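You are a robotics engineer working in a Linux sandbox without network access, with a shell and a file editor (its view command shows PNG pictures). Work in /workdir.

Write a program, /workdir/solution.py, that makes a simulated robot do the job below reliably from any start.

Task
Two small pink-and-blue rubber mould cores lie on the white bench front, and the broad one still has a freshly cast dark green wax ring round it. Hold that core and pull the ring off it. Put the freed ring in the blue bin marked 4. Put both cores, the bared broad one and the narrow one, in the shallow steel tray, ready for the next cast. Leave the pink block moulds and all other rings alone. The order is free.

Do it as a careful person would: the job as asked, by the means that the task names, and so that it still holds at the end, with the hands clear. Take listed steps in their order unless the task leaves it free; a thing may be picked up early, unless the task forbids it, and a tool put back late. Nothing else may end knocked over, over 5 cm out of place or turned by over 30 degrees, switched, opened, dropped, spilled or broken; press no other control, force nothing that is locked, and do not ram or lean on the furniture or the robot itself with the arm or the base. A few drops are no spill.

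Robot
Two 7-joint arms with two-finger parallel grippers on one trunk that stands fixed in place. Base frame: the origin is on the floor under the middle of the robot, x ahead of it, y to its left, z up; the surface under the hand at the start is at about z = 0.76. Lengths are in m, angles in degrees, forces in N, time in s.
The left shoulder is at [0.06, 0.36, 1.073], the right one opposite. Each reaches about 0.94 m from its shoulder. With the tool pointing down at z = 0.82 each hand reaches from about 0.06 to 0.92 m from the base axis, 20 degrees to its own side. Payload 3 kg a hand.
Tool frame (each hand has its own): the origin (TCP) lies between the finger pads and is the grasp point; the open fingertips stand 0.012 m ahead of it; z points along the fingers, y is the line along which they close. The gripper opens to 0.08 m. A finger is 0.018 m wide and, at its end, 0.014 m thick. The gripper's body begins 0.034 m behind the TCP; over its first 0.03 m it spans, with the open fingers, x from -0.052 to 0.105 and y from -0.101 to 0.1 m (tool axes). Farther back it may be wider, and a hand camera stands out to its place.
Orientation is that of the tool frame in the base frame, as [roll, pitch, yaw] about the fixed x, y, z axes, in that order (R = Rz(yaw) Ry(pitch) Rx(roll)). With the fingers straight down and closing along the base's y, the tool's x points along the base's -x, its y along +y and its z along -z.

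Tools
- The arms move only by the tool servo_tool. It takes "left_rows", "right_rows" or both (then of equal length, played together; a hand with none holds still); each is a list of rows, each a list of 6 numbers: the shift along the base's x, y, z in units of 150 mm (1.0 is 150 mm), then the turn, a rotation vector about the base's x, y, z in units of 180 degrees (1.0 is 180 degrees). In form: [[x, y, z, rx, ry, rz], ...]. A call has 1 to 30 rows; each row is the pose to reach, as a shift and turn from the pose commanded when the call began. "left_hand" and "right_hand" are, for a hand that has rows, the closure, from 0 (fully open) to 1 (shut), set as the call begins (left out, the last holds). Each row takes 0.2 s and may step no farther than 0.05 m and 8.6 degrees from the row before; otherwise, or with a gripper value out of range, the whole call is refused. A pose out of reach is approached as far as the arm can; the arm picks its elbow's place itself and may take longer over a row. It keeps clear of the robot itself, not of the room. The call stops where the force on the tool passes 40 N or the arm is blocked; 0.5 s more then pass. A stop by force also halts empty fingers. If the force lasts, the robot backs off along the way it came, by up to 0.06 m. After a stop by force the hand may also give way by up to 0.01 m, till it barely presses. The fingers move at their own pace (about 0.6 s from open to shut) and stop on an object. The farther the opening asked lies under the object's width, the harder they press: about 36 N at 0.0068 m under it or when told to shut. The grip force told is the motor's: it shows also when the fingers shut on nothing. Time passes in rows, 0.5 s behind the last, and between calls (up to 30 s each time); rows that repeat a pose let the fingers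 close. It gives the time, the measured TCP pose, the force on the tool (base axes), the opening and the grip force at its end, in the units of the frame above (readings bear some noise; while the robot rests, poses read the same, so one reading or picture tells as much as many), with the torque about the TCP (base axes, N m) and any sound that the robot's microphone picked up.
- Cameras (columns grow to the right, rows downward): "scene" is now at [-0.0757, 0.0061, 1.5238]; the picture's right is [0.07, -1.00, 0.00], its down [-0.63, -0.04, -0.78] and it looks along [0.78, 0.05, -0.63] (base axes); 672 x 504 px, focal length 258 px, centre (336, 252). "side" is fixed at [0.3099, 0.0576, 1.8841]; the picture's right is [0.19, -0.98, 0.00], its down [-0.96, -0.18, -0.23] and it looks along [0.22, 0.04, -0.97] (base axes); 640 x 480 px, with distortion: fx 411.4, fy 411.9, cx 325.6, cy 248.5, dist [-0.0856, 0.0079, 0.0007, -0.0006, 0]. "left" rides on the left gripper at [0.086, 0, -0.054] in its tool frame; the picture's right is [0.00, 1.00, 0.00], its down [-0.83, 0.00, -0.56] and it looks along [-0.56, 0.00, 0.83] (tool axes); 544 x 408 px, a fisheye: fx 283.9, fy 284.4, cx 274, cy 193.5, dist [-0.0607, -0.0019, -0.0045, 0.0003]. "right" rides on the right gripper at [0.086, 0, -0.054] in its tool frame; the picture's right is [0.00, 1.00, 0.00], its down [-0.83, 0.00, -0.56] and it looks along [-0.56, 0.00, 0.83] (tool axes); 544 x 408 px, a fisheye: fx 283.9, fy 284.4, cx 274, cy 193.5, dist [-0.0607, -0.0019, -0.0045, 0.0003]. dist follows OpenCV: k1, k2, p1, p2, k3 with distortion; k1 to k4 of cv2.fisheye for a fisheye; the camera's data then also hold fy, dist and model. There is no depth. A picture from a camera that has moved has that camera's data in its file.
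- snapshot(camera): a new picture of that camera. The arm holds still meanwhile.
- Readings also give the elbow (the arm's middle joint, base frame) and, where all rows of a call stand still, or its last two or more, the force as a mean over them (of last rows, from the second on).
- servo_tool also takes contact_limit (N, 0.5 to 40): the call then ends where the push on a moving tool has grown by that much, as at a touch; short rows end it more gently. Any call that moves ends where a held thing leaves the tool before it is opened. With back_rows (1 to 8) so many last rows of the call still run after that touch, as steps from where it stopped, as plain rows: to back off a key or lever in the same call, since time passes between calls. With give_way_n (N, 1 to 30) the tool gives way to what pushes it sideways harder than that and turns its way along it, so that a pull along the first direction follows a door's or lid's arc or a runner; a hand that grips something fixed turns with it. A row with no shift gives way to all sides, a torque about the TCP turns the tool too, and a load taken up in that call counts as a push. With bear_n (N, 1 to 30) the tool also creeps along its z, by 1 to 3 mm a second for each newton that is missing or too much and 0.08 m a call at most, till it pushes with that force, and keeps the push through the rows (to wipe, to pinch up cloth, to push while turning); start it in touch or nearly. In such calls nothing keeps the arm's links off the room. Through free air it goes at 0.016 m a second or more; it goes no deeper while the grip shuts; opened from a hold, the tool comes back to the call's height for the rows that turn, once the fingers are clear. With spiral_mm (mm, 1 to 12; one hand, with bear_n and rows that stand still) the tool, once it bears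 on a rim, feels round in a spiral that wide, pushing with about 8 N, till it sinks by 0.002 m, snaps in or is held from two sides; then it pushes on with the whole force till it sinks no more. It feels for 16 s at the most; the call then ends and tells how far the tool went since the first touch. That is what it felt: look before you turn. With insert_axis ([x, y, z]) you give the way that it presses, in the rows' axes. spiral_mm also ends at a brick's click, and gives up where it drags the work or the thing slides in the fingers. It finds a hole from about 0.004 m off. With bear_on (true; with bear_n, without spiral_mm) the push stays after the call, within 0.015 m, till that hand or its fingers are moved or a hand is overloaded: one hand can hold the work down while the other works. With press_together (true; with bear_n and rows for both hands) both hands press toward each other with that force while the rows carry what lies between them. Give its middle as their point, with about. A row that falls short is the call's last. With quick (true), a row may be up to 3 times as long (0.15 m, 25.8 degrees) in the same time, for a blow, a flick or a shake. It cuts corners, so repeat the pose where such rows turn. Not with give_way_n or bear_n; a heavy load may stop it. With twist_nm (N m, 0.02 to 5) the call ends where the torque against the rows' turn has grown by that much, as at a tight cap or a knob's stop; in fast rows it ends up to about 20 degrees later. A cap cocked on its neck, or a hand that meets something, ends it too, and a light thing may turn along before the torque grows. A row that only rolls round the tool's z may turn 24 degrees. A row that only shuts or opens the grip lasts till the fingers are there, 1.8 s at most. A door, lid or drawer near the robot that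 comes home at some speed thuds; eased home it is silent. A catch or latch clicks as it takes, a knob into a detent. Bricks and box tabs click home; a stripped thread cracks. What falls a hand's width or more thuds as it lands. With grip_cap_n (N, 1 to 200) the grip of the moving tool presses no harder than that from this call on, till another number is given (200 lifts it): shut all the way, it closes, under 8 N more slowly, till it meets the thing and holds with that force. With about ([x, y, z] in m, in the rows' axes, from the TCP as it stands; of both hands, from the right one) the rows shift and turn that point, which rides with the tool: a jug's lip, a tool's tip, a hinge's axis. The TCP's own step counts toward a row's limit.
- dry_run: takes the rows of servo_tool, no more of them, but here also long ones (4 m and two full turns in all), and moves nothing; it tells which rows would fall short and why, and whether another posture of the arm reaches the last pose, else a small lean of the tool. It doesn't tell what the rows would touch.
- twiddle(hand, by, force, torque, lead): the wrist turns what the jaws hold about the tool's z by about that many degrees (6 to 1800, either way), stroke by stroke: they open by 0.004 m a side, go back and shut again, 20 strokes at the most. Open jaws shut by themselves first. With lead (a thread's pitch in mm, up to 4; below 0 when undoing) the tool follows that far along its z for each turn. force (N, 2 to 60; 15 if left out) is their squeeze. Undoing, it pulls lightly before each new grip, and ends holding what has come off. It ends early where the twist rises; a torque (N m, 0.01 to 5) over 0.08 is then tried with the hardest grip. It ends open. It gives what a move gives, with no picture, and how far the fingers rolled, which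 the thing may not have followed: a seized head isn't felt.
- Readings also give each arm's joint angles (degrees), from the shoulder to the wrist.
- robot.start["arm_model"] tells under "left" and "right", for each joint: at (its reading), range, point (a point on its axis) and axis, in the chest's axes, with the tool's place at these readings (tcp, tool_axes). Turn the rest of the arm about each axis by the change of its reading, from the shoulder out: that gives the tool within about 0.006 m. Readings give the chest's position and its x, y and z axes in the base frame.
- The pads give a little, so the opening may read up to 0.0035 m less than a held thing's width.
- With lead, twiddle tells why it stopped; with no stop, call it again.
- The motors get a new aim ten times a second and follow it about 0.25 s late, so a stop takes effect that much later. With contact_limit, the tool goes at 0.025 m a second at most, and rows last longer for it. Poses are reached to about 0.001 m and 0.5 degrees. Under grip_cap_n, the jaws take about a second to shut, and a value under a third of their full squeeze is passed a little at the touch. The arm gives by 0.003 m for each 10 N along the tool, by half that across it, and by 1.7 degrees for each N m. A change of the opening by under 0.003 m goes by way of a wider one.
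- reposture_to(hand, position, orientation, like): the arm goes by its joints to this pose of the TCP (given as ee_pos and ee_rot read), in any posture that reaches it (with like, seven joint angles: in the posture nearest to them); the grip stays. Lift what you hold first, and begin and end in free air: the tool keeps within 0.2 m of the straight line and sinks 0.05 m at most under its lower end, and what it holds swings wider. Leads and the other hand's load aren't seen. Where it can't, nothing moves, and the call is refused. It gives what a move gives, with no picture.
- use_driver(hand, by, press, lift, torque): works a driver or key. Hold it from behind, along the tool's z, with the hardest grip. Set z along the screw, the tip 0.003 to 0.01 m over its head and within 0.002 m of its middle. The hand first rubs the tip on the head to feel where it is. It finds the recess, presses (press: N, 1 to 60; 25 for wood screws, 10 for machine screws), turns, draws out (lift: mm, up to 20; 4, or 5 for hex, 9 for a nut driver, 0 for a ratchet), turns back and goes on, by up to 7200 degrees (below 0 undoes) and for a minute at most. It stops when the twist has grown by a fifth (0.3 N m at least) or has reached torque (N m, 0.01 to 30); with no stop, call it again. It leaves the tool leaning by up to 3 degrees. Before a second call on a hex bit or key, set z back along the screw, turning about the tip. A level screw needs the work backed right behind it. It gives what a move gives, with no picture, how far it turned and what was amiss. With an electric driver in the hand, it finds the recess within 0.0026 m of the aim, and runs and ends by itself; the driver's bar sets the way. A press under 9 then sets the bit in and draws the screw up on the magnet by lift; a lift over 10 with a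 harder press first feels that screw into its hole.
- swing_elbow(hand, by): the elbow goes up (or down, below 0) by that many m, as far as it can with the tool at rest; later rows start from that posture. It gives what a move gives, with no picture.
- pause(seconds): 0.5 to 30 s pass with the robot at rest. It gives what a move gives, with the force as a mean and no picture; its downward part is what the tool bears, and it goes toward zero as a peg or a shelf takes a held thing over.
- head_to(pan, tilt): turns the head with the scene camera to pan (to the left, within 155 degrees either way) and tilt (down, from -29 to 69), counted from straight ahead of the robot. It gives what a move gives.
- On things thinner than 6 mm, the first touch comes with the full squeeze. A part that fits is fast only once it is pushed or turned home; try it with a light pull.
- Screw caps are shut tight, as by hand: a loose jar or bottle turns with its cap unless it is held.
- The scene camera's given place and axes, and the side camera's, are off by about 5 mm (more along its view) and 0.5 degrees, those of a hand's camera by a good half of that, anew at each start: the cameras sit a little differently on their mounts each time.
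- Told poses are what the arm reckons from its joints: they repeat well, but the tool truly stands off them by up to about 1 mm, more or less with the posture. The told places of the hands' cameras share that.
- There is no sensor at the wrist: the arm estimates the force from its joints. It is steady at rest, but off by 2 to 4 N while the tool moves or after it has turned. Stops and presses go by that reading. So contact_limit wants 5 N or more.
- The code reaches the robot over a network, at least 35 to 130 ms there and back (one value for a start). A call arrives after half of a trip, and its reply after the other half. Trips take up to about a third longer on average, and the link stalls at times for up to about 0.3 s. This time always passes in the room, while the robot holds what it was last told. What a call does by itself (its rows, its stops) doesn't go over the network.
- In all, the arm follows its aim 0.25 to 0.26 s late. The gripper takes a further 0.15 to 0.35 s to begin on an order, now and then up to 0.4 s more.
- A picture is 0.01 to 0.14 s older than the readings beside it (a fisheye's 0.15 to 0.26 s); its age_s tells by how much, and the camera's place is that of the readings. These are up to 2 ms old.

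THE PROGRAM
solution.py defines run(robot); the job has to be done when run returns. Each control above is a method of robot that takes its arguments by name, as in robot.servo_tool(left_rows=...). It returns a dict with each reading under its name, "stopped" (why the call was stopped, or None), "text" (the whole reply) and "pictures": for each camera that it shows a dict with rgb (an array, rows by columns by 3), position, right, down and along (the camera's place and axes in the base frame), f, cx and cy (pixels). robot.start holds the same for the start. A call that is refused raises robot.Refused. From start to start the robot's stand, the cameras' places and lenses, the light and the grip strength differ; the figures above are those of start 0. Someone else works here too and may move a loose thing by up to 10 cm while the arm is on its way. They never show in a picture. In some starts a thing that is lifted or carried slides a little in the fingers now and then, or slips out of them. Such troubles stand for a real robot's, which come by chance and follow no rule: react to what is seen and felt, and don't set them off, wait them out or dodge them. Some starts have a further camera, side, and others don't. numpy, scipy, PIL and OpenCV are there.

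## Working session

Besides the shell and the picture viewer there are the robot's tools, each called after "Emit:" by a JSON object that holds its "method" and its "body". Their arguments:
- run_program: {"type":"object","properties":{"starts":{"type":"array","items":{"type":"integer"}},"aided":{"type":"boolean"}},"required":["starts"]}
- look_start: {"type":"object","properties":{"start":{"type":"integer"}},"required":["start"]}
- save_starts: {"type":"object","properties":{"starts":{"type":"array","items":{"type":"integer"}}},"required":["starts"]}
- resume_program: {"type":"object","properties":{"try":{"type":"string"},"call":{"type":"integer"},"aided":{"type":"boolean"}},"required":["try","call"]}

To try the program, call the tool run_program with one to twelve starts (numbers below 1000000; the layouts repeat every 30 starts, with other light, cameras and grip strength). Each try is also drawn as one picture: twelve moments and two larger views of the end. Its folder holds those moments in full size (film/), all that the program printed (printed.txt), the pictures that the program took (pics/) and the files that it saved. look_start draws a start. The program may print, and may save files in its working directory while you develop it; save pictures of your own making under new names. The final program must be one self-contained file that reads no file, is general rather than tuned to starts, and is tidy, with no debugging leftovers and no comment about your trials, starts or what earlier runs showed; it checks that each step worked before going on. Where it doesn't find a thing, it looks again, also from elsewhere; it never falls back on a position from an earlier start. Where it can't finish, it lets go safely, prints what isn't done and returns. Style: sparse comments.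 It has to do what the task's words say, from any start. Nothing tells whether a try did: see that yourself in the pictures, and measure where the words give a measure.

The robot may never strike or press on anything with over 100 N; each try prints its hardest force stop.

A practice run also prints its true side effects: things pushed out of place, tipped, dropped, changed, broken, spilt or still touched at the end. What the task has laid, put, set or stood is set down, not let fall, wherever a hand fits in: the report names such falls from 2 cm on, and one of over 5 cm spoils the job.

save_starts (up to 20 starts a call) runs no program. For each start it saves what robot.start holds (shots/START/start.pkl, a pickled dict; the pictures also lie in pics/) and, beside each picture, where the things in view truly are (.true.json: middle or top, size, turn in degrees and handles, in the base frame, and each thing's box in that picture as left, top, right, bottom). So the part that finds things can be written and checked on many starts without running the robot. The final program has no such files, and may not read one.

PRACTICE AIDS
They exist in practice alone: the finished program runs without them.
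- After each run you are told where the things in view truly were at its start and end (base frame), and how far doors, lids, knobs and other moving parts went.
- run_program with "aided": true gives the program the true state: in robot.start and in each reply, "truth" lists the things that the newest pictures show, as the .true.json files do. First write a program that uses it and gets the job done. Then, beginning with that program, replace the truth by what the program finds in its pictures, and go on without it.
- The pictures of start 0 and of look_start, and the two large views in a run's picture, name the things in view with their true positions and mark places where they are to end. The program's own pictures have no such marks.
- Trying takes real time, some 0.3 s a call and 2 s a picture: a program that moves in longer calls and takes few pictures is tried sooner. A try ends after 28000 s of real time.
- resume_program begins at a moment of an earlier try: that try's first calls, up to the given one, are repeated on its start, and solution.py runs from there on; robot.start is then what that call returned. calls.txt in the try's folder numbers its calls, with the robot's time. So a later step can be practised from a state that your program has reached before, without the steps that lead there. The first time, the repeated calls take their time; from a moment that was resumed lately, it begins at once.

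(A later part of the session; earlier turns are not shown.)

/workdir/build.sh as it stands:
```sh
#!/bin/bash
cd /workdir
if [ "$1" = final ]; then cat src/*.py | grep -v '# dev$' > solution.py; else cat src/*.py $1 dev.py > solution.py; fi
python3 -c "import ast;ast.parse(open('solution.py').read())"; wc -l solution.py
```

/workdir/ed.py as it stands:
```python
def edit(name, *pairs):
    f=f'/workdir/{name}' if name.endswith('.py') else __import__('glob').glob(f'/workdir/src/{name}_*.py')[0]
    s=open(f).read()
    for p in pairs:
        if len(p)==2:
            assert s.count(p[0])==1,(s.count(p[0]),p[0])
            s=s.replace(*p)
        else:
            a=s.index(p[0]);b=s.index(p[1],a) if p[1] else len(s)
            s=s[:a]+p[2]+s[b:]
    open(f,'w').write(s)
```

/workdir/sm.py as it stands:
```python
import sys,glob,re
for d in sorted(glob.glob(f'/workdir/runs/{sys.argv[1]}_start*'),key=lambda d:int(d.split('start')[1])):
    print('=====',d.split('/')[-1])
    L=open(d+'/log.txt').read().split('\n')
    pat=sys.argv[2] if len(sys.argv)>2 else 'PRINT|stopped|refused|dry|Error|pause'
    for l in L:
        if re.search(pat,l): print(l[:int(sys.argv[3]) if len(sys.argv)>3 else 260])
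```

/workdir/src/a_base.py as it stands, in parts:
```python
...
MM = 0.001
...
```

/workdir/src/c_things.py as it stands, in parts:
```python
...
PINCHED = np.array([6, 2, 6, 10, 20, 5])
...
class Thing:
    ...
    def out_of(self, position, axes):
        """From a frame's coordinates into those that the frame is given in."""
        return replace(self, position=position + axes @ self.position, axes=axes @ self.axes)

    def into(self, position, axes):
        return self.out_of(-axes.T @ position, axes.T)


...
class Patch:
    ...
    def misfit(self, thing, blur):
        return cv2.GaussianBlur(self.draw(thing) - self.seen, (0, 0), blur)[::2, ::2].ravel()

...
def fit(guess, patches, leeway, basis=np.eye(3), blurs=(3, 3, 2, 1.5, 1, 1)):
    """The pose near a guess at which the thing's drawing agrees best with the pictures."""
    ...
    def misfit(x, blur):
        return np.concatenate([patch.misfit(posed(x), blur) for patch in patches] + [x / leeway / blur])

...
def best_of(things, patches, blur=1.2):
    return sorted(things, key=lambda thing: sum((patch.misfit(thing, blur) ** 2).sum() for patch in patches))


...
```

Emit:
{"method": "run_program", "body": {"starts": [1,2,3,4], "aided": true}}

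```text
start 1: the program ran to its end; ended at 190 s after 139 calls; force stops 0; side effects: none; picture: runs/008_start1/film.png
truly, at the start (base frame, m): broad mould core middle [0.448, -0.092, 0.769], turned 22.0 degrees; freshly cast wax ring middle [0.452, -0.076, 0.772], turned 22.0 degrees; parts bin marked four top [0.83, -0.108, 0.864], turned -100.0 degrees; steel ring tray top [0.44, 0.12, 0.763], turned -90.0 degrees; narrow mould core middle [0.512, -0.174, 0.766], turned -79.0 degrees; emergency stop middle [0.655, -0.537, 1.057], slid to 0.0 (shut 0.0, open 0.007); fan key middle [0.717, -0.468, 0.989], slid to -0.0 (shut 0.0, open 0.002); heat key middle [0.697, -0.49, 0.989], slid to -0.0 (shut 0.0, open 0.002); back key middle [0.736, -0.447, 0.989], slid to -0.0 (shut 0.0, open 0.002); stop key middle [0.756, -0.425, 0.989], slid to -0.0 (shut 0.0, open 0.002); time minus key middle [0.712, -0.465, 0.963], slid to -0.0 (shut 0.0, open 0.002); zero key middle [0.693, -0.487, 0.963], slid to -0.0 (shut 0.0, open 0.002); start key middle [0.776, -0.403, 0.989], slid to -0.0 (shut 0.0, open 0.002); time plus key middle [0.732, -0.443, 0.963], slid to -0.0 (shut 0.0, open 0.002); power switch middle [0.645, -0.528, 0.964], turned to 90.0 degrees (shut 0.0, open 90.0); temp minus key middle [0.752, -0.421, 0.963], slid to -0.0 (shut 0.0, open 0.002)
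truly, at the end (base frame, m): broad mould core middle [0.441, 0.095, 0.769], turned -180.0 degrees; freshly cast wax ring middle [0.759, -0.122, 0.891], turned -178.0 degrees; parts bin marked four top [0.83, -0.108, 0.864], turned -100.0 degrees; steel ring tray top [0.44, 0.12, 0.763], turned -90.0 degrees; narrow mould core middle [0.434, 0.143, 0.769], turned -90.0 degrees; emergency stop middle [0.655, -0.537, 1.057], slid to 0.0 (shut 0.0, open 0.007); sample case lid middle [0.424, 0.555, 0.789], turned to -0.0 degrees (shut 0.0, open 105.0); power switch middle [0.645, -0.528, 0.964], turned to 90.0 degrees (shut 0.0, open 90.0); sample case middle [0.425, 0.555, 0.773], turned -90.0 degrees; heat key middle [0.697, -0.49, 0.989], slid to -0.0 (shut 0.0, open 0.002); zero key middle [0.693, -0.487, 0.963], slid to -0.0 (shut 0.0, open 0.002); work card middle [0.495, 0.386, 0.76], its own corners [[0.484, 0.476, 0.76], [0.414, 0.345, 0.761], [0.507, 0.296, 0.76], [0.576, 0.427, 0.76]], 100% lying open; wax ring middle [0.569, 0.476, 0.776], turned -87.0 degrees; talc pouch middle [0.474, -0.296, 0.778]; ring mould middle [0.557, 0.475, 0.77], turned -87.0 degrees; mould top middle [0.545, 0.533, 0.769], turned -79.0 degrees
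truly, parts that move: emergency stop slides from 0 (shut) to 7 (open) mm: 0 at the start, 0 to 0 on the way, 0 at the end; fan key slides from 0 (shut) to 2 (open) mm: -0 at the start, -0 to -0 on the way, -0 at the end; heat key slides from 0 (shut) to 2 (open) mm: -0 at the start, -0 to -0 on the way, -0 at the end; back key slides from 0 (shut) to 2 (open) mm: -0 at the start, -0 to -0 on the way, -0 at the end; stop key slides from 0 (shut) to 2 (open) mm: -0 at the start, -0 to -0 on the way, -0 at the end; time minus key slides from 0 (shut) to 2 (open) mm: -0 at the start, -0 to -0 on the way, -0 at the end; zero key slides from 0 (shut) to 2 (open) mm: -0 at the start, -0 to -0 on the way, -0 at the end; start key slides from 0 (shut) to 2 (open) mm: -0 at the start, -0 to -0 on the way, -0 at the end
Done.

start 2: the program ran to its end; ended at 191 s after 139 calls; force stops 0; side effects: none; picture: runs/008_start2/film.png
truly, at the start (base frame, m): broad mould core middle [0.498, -0.042, 0.769], turned 22.0 degrees; freshly cast wax ring middle [0.502, -0.026, 0.772], turned 22.0 degrees; parts bin marked four top [0.88, -0.059, 0.864], turned -100.0 degrees; steel ring tray top [0.49, 0.17, 0.763], turned -90.0 degrees; narrow mould core middle [0.562, -0.124, 0.766], turned -79.0 degrees; emergency stop middle [0.705, -0.487, 1.057], slid to 0.0 (shut 0.0, open 0.007); heat key middle [0.747, -0.441, 0.989], slid to -0.0 (shut 0.0, open 0.002); fan key middle [0.766, -0.419, 0.989], slid to -0.0 (shut 0.0, open 0.002); back key middle [0.786, -0.397, 0.989], slid to -0.0 (shut 0.0, open 0.002); stop key middle [0.806, -0.375, 0.989], slid to -0.0 (shut 0.0, open 0.002); power switch middle [0.695, -0.478, 0.964], turned to 90.0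 degrees (shut 0.0, open 90.0); zero key middle [0.742, -0.437, 0.963], slid to -0.0 (shut 0.0, open 0.002); time minus key middle [0.762, -0.415, 0.963], slid to -0.0 (shut 0.0, open 0.002); start key middle [0.826, -0.353, 0.989], slid to -0.0 (shut 0.0, open 0.002); time plus key middle [0.782, -0.393, 0.963], slid to -0.0 (shut 0.0, open 0.002); temp minus key middle [0.802, -0.371, 0.963], slid to -0.0 (shut 0.0, open 0.002)
truly, at the end (base frame, m): broad mould core middle [0.49, 0.146, 0.769], turned -178.0 degrees; freshly cast wax ring middle [0.811, -0.047, 0.868], turned -173.0 degrees; parts bin marked four top [0.88, -0.058, 0.864], turned -100.0 degrees; steel ring tray top [0.49, 0.17, 0.763], turned -90.0 degrees; narrow mould core middle [0.481, 0.194, 0.769], turned -90.0 degrees; sample case lid middle [0.474, 0.605, 0.789], turned to -0.0 degrees (shut 0.0, open 105.0); emergency stop middle [0.705, -0.487, 1.057], slid to 0.0 (shut 0.0, open 0.007); sample case middle [0.475, 0.605, 0.773], turned -90.0 degrees; power switch middle [0.695, -0.478, 0.964], turned to 90.0 degrees (shut 0.0, open 90.0); work card middle [0.545, 0.436, 0.76], its own corners [[0.534, 0.526, 0.76], [0.464, 0.395, 0.761], [0.557, 0.346, 0.76], [0.627, 0.476, 0.76]], 100% lying open; wax ring middle [0.619, 0.525, 0.776], turned -87.0 degrees; ring mould middle [0.608, 0.525, 0.77], turned -87.0 degrees; heat key middle [0.747, -0.441, 0.989], slid to -0.0 (shut 0.0, open 0.002); zero key middle [0.742, -0.437, 0.963], slid to -0.0 (shut 0.0, open 0.002); mould top middle [0.595, 0.583, 0.769], turned -79.0 degrees; talc pouch middle [0.524, -0.246, 0.778]
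truly, parts that move: emergency stop slides from 0 (shut) to 7 (open) mm: 0 at the start, 0 to 0 on the way, 0 at the end; heat key slides from 0 (shut) to 2 (open) mm: -0 at the start, -0 to -0 on the way, -0 at the end; fan key slides from 0 (shut) to 2 (open) mm: -0 at the start, -0 to -0 on the way, -0 at the end; back key slides from 0 (shut) to 2 (open) mm: -0 at the start, -0 to -0 on the way, -0 at the end; stop key slides from 0 (shut) to 2 (open) mm: -0 at the start, -0 to -0 on the way, -0 at the end; power switch turns from 0 (shut) to 90 (open) degrees: 90 at the start, 90 to 90 on the way, 90 at the end; zero key slides from 0 (shut) to 2 (open) mm: -0 at the start, -0 to -0 on the way, -0 at the end; time minus key slides from 0 (shut) to 2 (open) mm: -0 at the start, -0 to -0 on the way, -0 at the end
Done.

start 3: the program ran to its end; ended at 196 s after 139 calls; force stops 0; side effects: none; picture: runs/008_start3/film.png
truly, at the start (base frame, m): broad mould core middle [0.448, 0.008, 0.769], turned 22.0 degrees; freshly cast wax ring middle [0.452, 0.024, 0.772], turned 22.0 degrees; parts bin marked four top [0.83, -0.008, 0.864], turned -100.0 degrees; steel ring tray top [0.44, 0.22, 0.763], turned -90.0 degrees; narrow mould core middle [0.512, -0.074, 0.766], turned -79.0 degrees; start key middle [0.776, -0.303, 0.989], slid to -0.0 (shut 0.0, open 0.002); stop key middle [0.756, -0.325, 0.989], slid to -0.0 (shut 0.0, open 0.002); back key middle [0.736, -0.347, 0.989], slid to -0.0 (shut 0.0, open 0.002); fan key middle [0.717, -0.368, 0.989], slid to -0.0 (shut 0.0, open 0.002); temp plus key middle [0.771, -0.299, 0.963], slid to -0.0 (shut 0.0, open 0.002); temp minus key middle [0.752, -0.321, 0.963], slid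 to -0.0 (shut 0.0, open 0.002); emergency stop middle [0.655, -0.437, 1.057], slid to 0.0 (shut 0.0, open 0.007); time plus key middle [0.732, -0.343, 0.963], slid to -0.0 (shut 0.0, open 0.002); heat key middle [0.697, -0.39, 0.989], slid to -0.0 (shut 0.0, open 0.002); time minus key middle [0.712, -0.365, 0.963], slid to -0.0 (shut 0.0, open 0.002); first program key middle [0.767, -0.295, 0.936], slid to -0.0 (shut 0.0, open 0.002)
truly, at the end (base frame, m): broad mould core middle [0.44, 0.197, 0.769], turned -179.0 degrees; freshly cast wax ring middle [0.759, -0.021, 0.891], turned -178.0 degrees; parts bin marked four top [0.83, -0.008, 0.864], turned -100.0 degrees; steel ring tray top [0.44, 0.22, 0.763], turned -90.0 degrees; narrow mould core middle [0.434, 0.246, 0.769], turned -90.0 degrees; emergency stop middle [0.655, -0.437, 1.057], slid to 0.0 (shut 0.0, open 0.007); power switch middle [0.645, -0.428, 0.964], turned to 90.0 degrees (shut 0.0, open 90.0); sample case lid middle [0.424, 0.655, 0.789], turned to -0.0 degrees (shut 0.0, open 105.0); work card middle [0.495, 0.486, 0.76], its own corners [[0.484, 0.576, 0.76], [0.414, 0.445, 0.761], [0.507, 0.396, 0.76], [0.576, 0.527, 0.76]], 100% lying open; sample case middle [0.425, 0.655, 0.773], turned -90.0 degrees; heat key middle [0.697, -0.39, 0.989], slid to -0.0 (shut 0.0, open 0.002); zero key middle [0.693, -0.387, 0.963], slid to -0.0 (shut 0.0, open 0.002); wax ring middle [0.569, 0.576, 0.776], turned -87.0 degrees; ring mould middle [0.557, 0.575, 0.77], turned -87.0 degrees; fan key middle [0.717, -0.368, 0.989], slid to -0.0 (shut 0.0, open 0.002); time minus key middle [0.712, -0.365, 0.963], slid to -0.0 (shut 0.0, open 0.002)
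truly, parts that move: start key slides from 0 (shut) to 2 (open) mm: -0 at the start, -0 to -0 on the way, -0 at the end; stop key slides from 0 (shut) to 2 (open) mm: -0 at the start, -0 to -0 on the way, -0 at the end; back key slides from 0 (shut) to 2 (open) mm: -0 at the start, -0 to -0 on the way, -0 at the end; fan key slides from 0 (shut) to 2 (open) mm: -0 at the start, -0 to -0 on the way, -0 at the end; temp plus key slides from 0 (shut) to 2 (open) mm: -0 at the start, -0 to -0 on the way, -0 at the end; temp minus key slides from 0 (shut) to 2 (open) mm: -0 at the start, -0 to -0 on the way, -0 at the end; emergency stop slides from 0 (shut) to 7 (open) mm: 0 at the start, 0 to 0 on the way, 0 at the end; time plus key slides from 0 (shut) to 2 (open) mm: -0 at the start, -0 to -0 on the way, -0 at the end
Done.

start 4: the program ran to its end; ended at 194 s after 139 calls; force stops 0; side effects: none; picture: runs/008_start4/film.png
truly, at the start (base frame, m): broad mould core middle [0.448, -0.042, 0.769], turned 22.0 degrees; freshly cast wax ring middle [0.452, -0.026, 0.772], turned 22.0 degrees; parts bin marked four top [0.83, -0.059, 0.864], turned -100.0 degrees; steel ring tray top [0.44, 0.17, 0.763], turned -90.0 degrees; narrow mould core middle [0.512, -0.124, 0.766], turned -79.0 degrees; emergency stop middle [0.655, -0.487, 1.057], slid to 0.0 (shut 0.0, open 0.007); heat key middle [0.697, -0.441, 0.989], slid to -0.0 (shut 0.0, open 0.002); fan key middle [0.716, -0.419, 0.989], slid to -0.0 (shut 0.0, open 0.002); back key middle [0.736, -0.397, 0.989], slid to -0.0 (shut 0.0, open 0.002); mould top middle [0.567, 0.138, 0.786], turned -91.0 degrees; power switch middle [0.645, -0.478, 0.964], turned to 90.0 degrees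 (shut 0.0, open 90.0); stop key middle [0.756, -0.375, 0.989], slid to -0.0 (shut 0.0, open 0.002); wax ring middle [0.823, 0.228, 0.896], turned -16.0 degrees; zero key middle [0.692, -0.437, 0.963], slid to -0.0 (shut 0.0, open 0.002); mould top middle [0.565, 0.085, 0.789], turned -91.0 degrees; time minus key middle [0.712, -0.415, 0.963], slid to -0.0 (shut 0.0, open 0.002)
truly, at the end (base frame, m): broad mould core middle [0.439, 0.148, 0.769], turned 180.0 degrees; freshly cast wax ring middle [0.761, -0.048, 0.868], turned -174.0 degrees; parts bin marked four top [0.83, -0.059, 0.864], turned -100.0 degrees; steel ring tray top [0.44, 0.17, 0.763], turned -90.0 degrees; narrow mould core middle [0.422, 0.194, 0.769], turned -89.0 degrees; emergency stop middle [0.655, -0.487, 1.057], slid to 0.0 (shut 0.0, open 0.007); power switch middle [0.645, -0.478, 0.964], turned to 90.0 degrees (shut 0.0, open 90.0); sample case lid middle [0.424, 0.605, 0.789], turned to -0.0 degrees (shut 0.0, open 105.0); sample case middle [0.425, 0.605, 0.773], turned -90.0 degrees; work card middle [0.495, 0.436, 0.76], its own corners [[0.484, 0.526, 0.76], [0.414, 0.395, 0.761], [0.507, 0.346, 0.76], [0.577, 0.476, 0.76]], 100% lying open; heat key middle [0.697, -0.441, 0.989], slid to -0.0 (shut 0.0, open 0.002); zero key middle [0.692, -0.437, 0.963], slid to -0.0 (shut 0.0, open 0.002); wax ring middle [0.569, 0.525, 0.776], turned -87.0 degrees; ring mould middle [0.558, 0.525, 0.77], turned -87.0 degrees; fan key middle [0.716, -0.419, 0.989], slid to -0.0 (shut 0.0, open 0.002); mould top middle [0.545, 0.583, 0.769], turned -79.0 degrees
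truly, parts that move: emergency stop slides from 0 (shut) to 7 (open) mm: 0 at the start, 0 to 0 on the way, 0 at the end; heat key slides from 0 (shut) to 2 (open) mm: -0 at the start, -0 to -0 on the way, -0 at the end; fan key slides from 0 (shut) to 2 (open) mm: -0 at the start, -0 to -0 on the way, -0 at the end; back key slides from 0 (shut) to 2 (open) mm: -0 at the start, -0 to -0 on the way, -0 at the end; power switch turns from 0 (shut) to 90 (open) degrees: 90 at the start, 90 to 90 on the way, 90 at the end; stop key slides from 0 (shut) to 2 (open) mm: -0 at the start, -0 to -0 on the way, -0 at the end; zero key slides from 0 (shut) to 2 (open) mm: -0 at the start, -0 to -0 on the way, -0 at the end; time minus key slides from 0 (shut) to 2 (open) mm: -0 at the start, -0 to -0 on the way, -0 at the end
Done.
```

```bash
cd /workdir; grep -B5 -A32 'STEP ring' runs/008_start1/log.txt | cut -c1-180 | grep -v snap; python3 sm.py 008 'stopped|refused|dry|repos|^bin|new wax' 170; python3 sm.py 008 '^tray' | awk '{printf "%s ", $NF}'; python3 sm.py 008 '^held' | awk '{printf "%s ", $4}'
```

```text
held left ring m=0.95 [ 0.5038 -0.0944  0.9205] ypr=[-4. -2. 80.] bot=0.9072 | in hand ring m=0.95 [0.0207 0.0005 0.0332] ypr=[ 90.  -1. -31.] bot=0.0110 [0.95, 0.95]
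  #72 servo r 3 t 88.7 [0.4589, -0.1922, 0.9103] [122, -6, -170] F [-3.0, -0.1, -0.1] w 0.0046 0.0175 q [-13, 8, 17, 143, 63, 66, -50] 
      T broad mould core [0.467, -0.188, 0.907] 85.0 88 [0.896, 0.919]
  #73 repos l 0 t 93.4 [0.5035, -0.0415, 0.9599] [180, 0, -180] F [-0.9, -0.3, -1.1] w 0.0044 0.0175 q [28, 16, 14, 115, -5, 50, 46] 
      T freshly cast wax ring [0.494, -0.042, 0.942] -179.0 90 [0.913, 0.97]
STEP ring bin_ring left
  #74 servo l 6 t 95.1 [0.6623, -0.0797, 0.9767] [-180, 30, 170] F [-2.4, -0.8, -1.7] w 0.0044 0.0175 q [34, 30, 3, 99, -32, 27, 52] 
      T freshly cast wax ring [0.663, -0.08, 0.956] 170.0 90 [0.929, 0.984]
bin again [ 0.828  -0.1083  0.861 ] -9.9986 0.4715
held left ring m=0.91 [ 0.6646 -0.08    0.9408] ypr=[ 81.  -0. 138.] bot=0.9281 | in hand ring m=0.91 [0.0158 0.0003 0.0324] ypr=[ 90.   1. -12.] bot=0.0215 [0.91, 0.91]
   bin place 25 -28 8.2 [-0.065   0.012   0.0558] [ 0.0386 -0.0239  0.0274] [-0. -0. -0.]
   bin place 25 12 6.4 [-0.065  -0.006   0.0582] [0.0415 0.0109 0.031 ] [0. 0. 0.]
   bin place 25 28 5.6 [-0.065 -0.006  0.056] [0.0384 0.0243 0.0272] [0. 0. 0.]
   bin place 45 12 7.1 [-0.075  -0.024   0.0575] [0.0281 0.0112 0.0436] [0.     0.0388 0.    ]
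   bin place 45 28 6.7 [-0.075  -0.024   0.0561] [0.0249 0.0249 0.0396] [0.     0.0292 0.    ]
   bin place 55 12 7.5 [-0.08  -0.024  0.055] [0.0199 0.0108 0.0479] [0.     0.0388 0.    ]
   bin place 55 28 8.7 [-0.075  -0.018   0.0541] [0.0168 0.0241 0.0441] [0.     0.0292 0.    ]
  #78 servo l 5 t 100.5 [0.6961, -0.0915, 0.9671] [-157, 20, -163] F [-2.1, 2.0, -1.6] w 0.0044 0.0175 q [27, 36, 10, 93, -14, 21, 58] 
      T freshly cast wax ring [0.695, -0.099, 0.948] -175.0 111 [0.919, 0.977]
  #79 servo l 16 t 104.3 [0.7638, -0.1037, 0.9577] [-157, 20, -163] F [0.9, -0.1, 0.5] w 0.0046 0.0175 q [26, 49, 10, 72, -13, 29, 53] 
      T freshly cast wax ring [0.763, -0.111, 0.94] -175.0 111 [0.911, 0.969]
  #80 servo l 10 t 106.8 [0.7644, -0.1031, 0.9239] [-157, 20, -163] F [-0.7, -1.7, -0.6] w 0.0046 0.0175 q [26, 52, 10, 72, -13, 26, 53] 
      T freshly cast wax ring [0.763, -0.11, 0.906] -175.0 111 [0.877, 0.935]
  #81 servo l 10 t 109.4 [0.7644, -0.1035, 0.9157] [-157, 20, -163] F [1.9, 0.5, 0.7] w 0.0046 0.0175 q [26, 53, 10, 72, -13, 26, 53] 
      T freshly cast wax ring [0.764, -0.111, 0.898] -175.0 111 [0.869, 0.926]
  #82 servo l 1 t 110.9 [0.7646, -0.1039, 0.9149] [-157, 20, -163] F [1.8, 2.0, 0.5] w 0.0137 0.0175 q [26, 53, 10, 72, -13, 26, 53] 
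      T freshly cast wax ring [0.758, -0.115, 0.891] -178.0 105 [0.864, 0.918]
  #83 servo l 2 t 111.8 [0.7646, -0.1039, 0.915] [-157, 20, -163] F [0.2, 0.0, 0.4] w 0.0137 0.0175 q [26, 53, 10, 72, -13, 26, 53] 
  #84 servo l 9 t 114.2 [0.6954, -0.0915, 0.9777] [-157, 20, -163] F [1.1, -1.8, -0.7] w 0.0137 0.0175 q [27, 35, 9, 94, -13, 22, 57] 
      T freshly cast wax ring [0.759, -0.122, 0.891] -178.0 90 [0.864, 0.917]
  #85 servo l 5 t 115.8 [0.7477, -0.0878, 1.0215] [-180, 15, 170] F [-1.1, -3.3, 0.6] w 0.08 0.0175 q [28, 50, 12, 54, -17, 63, 31] 
new wax 66 833 661 [-0.0562 -0.0238  0.008 ]
  #88 servo l 5 t 118.8 [0.6127, -0.0709, 1.0316] [180, 0, 180] F [-1.6, -1.2, 0.1] w 0.08 0.0175 q [25, 30, 17, 83, -9, 68, 43] 
STEP broad tray_core right
  #89 servo l 18 t 123.1 [0.3296, 0.4795, 1.0999] [180, 0, -180] F [2.0, -2.4, -0.1] w 0.08 0.0175 q [-6, -50, -15, 156, -12, 74, -12] 
  #90 servo r 9 t 125.5 [0.4479, 0.1215, 0.8999] [-180, 0, 180] F [-2.9, -0.6, 1.1] w 0.08 0.0175 q [38, 25, 14, 112, -8, 44, 57] 
===== 008_start1
bin [ 0.8299 -0.1088  0.8629] -9.5107 0.577
bin [ 0.8306 -0.1089  0.8611] -9.6874 0.5864
bin [ 0.8297 -0.1085  0.8615] -9.6985 0.5884 0.6106
  #73 repos l 0 t 93.4 [0.5035, -0.0415, 0.9599] [180, 0, -180] F [-0.9, -0.3, -1.1] w 0.0044 0.0175 q [28, 16, 14, 115, -5, 50, 46] 
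bin again [ 0.828  -0.1083  0.861 ] -9.9986 0.4715
new wax 66 833 661 [-0.0562 -0.0238  0.008 ]
  #133 servo r 11 t 177.8 [0.4297, 0.1433, 0.7755] [-180, 0, -180] F [1.4, 2.0, 0.0] w 0.08 0.0141 q [43, 40, 11, 108, -14, 33, 63] stopped in row 10 (right hand): TOUCH
===== 008_start2
bin [ 0.8789 -0.0582  0.8594] -9.7343 0.6075
bin [ 0.8789 -0.058   0.8593] -9.8091 0.5915
bin [ 0.8781 -0.0578  0.8597] -9.6765 0.5943 0.6264
  #73 repos l 0 t 93.8 [0.5415, 0.0078, 0.9597] [180, 0, -180] F [0.5, -0.3, -0.5] w 0.0043 0.0168 q [15, 17, 22, 115, -8, 50, 42] 
bin again [ 0.8763 -0.0577  0.8601] -9.7136 0.4292
new wax 56 818 656 [-0.0594 -0.0192  0.008 ]
===== 008_start3
bin [ 0.8316 -0.0068  0.8628] -9.5765 0.6111
bin [ 0.8308 -0.0066  0.8622] -9.6718 0.6016
bin [ 0.8298 -0.0067  0.8628] -9.6012 0.6 0.6147
  #73 repos l 0 t 97.0 [0.5019, 0.0579, 0.9604] [-180, 0, -180] F [-1.6, -0.5, -0.6] w 0.0043 0.0168 q [18, 6, 16, 128, -3, 45, 36] 
bin again [ 0.8305 -0.008   0.8626] -9.3266 0.3984
new wax 52 710 701 [-0.0643 -0.0272  0.008 ]
  #98 servo r 10 t 138.6 [0.429, 0.1971, 0.776] [-180, 0, -180] F [-0.5, 1.1, 1.2] w 0.08 0.0168 q [48, 46, 9, 97, -10, 38, 63] stopped in row 10 (right hand): TOUCH
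  #133 servo r 10 t 183.6 [0.4306, 0.2468, 0.7762] [-180, 0, -180] F [-0.2, -0.3, 1.1] w 0.08 0.0138 q [51, 52, 9, 85, -11, 44, 64] stopped in row 10 (right hand): TOUCH
===== 008_start4
bin [ 0.8276 -0.0576  0.8595] -9.6319 0.6443
bin [ 0.8278 -0.0576  0.8593] -9.7403 0.6193
bin [ 0.8293 -0.0577  0.8606] -9.7508 0.6148 0.6206
  #73 repos l 0 t 95.2 [0.5035, 0.0087, 0.9604] [-180, 0, 180] F [1.0, 0.2, 0.7] w 0.0044 0.0172 q [19, 11, 20, 122, -5, 47, 42] 
bin again [ 0.8289 -0.0583  0.8603] -10.0077 0.4591
new wax 58 758 704 [-0.0633 -0.0162  0.008 ]
008_start1 0.7884 0.8114 0.8127 0.8109 0.8166 008_start2 0.8049 0.8172 0.8173 0.8147 0.8183 008_start3 0.7869 0.8153 0.8247 0.8239 0.8225 008_start4 0.8317 0.8238 0.8301 0.8282 0.8274  m=0.84 m=0.91 m=0.92 m=0.94 m=0.95 m=0.91 m=0.91 m=0.97 m=0.98  m=0.85 m=0.86 m=0.89 m=0.91 m=0.92 m=0.93 m=0.92 m=0.97 m=0.99  m=0.84 m=0.85 m=0.90 m=0.91 m=0.96 m=0.96 m=0.92 m=0.98 m=0.98  m=0.84 m=0.85 m=0.90 m=0.92 m=0.93 m=0.94 m=0.90 m=0.97 m=0.98 
```

```bash
cd /workdir && python3 - <<'E'
from ed import edit
edit('c',('def fit(','    def misfit(x','''def fit(guess, patches, leeway, about=None, blurs=(3, 3, 2, 1.5, 1, 1)):
    """The pose near a guess that agrees best with the pictures; about is the frame in which the leeway counts."""
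    pivot, basis = about or (guess.position, np.eye(3))
    local = guess.into(pivot, basis)

    def posed(x):
        return local.out_of(pivot + basis @ x[:3] * MM, basis @ Rotation.from_rotvec(np.radians(x[3:])).as_matrix())

'''),("PINCHED = np.array([6, 2, 6, 10, 20, 5])","PINCHED = np.array([2.5, 1, 2.5, 5, 6, 2])"))
edit('g',("            fits += [fit(start, patches, PINCHED, axes) for start in (swung[4], best_of(swung, patches, 2.5)[0])]\n",
"""            fits.append(fit(swung[4], patches, PINCHED, (position, axes)))
            if fits[-1].match < 0.8:
                fits.append(fit(best_of(swung, patches, 2.5)[0], patches, 3 * PINCHED, (position, axes)))
"""))
E
./build.sh
```

```text
1310 solution.py
```

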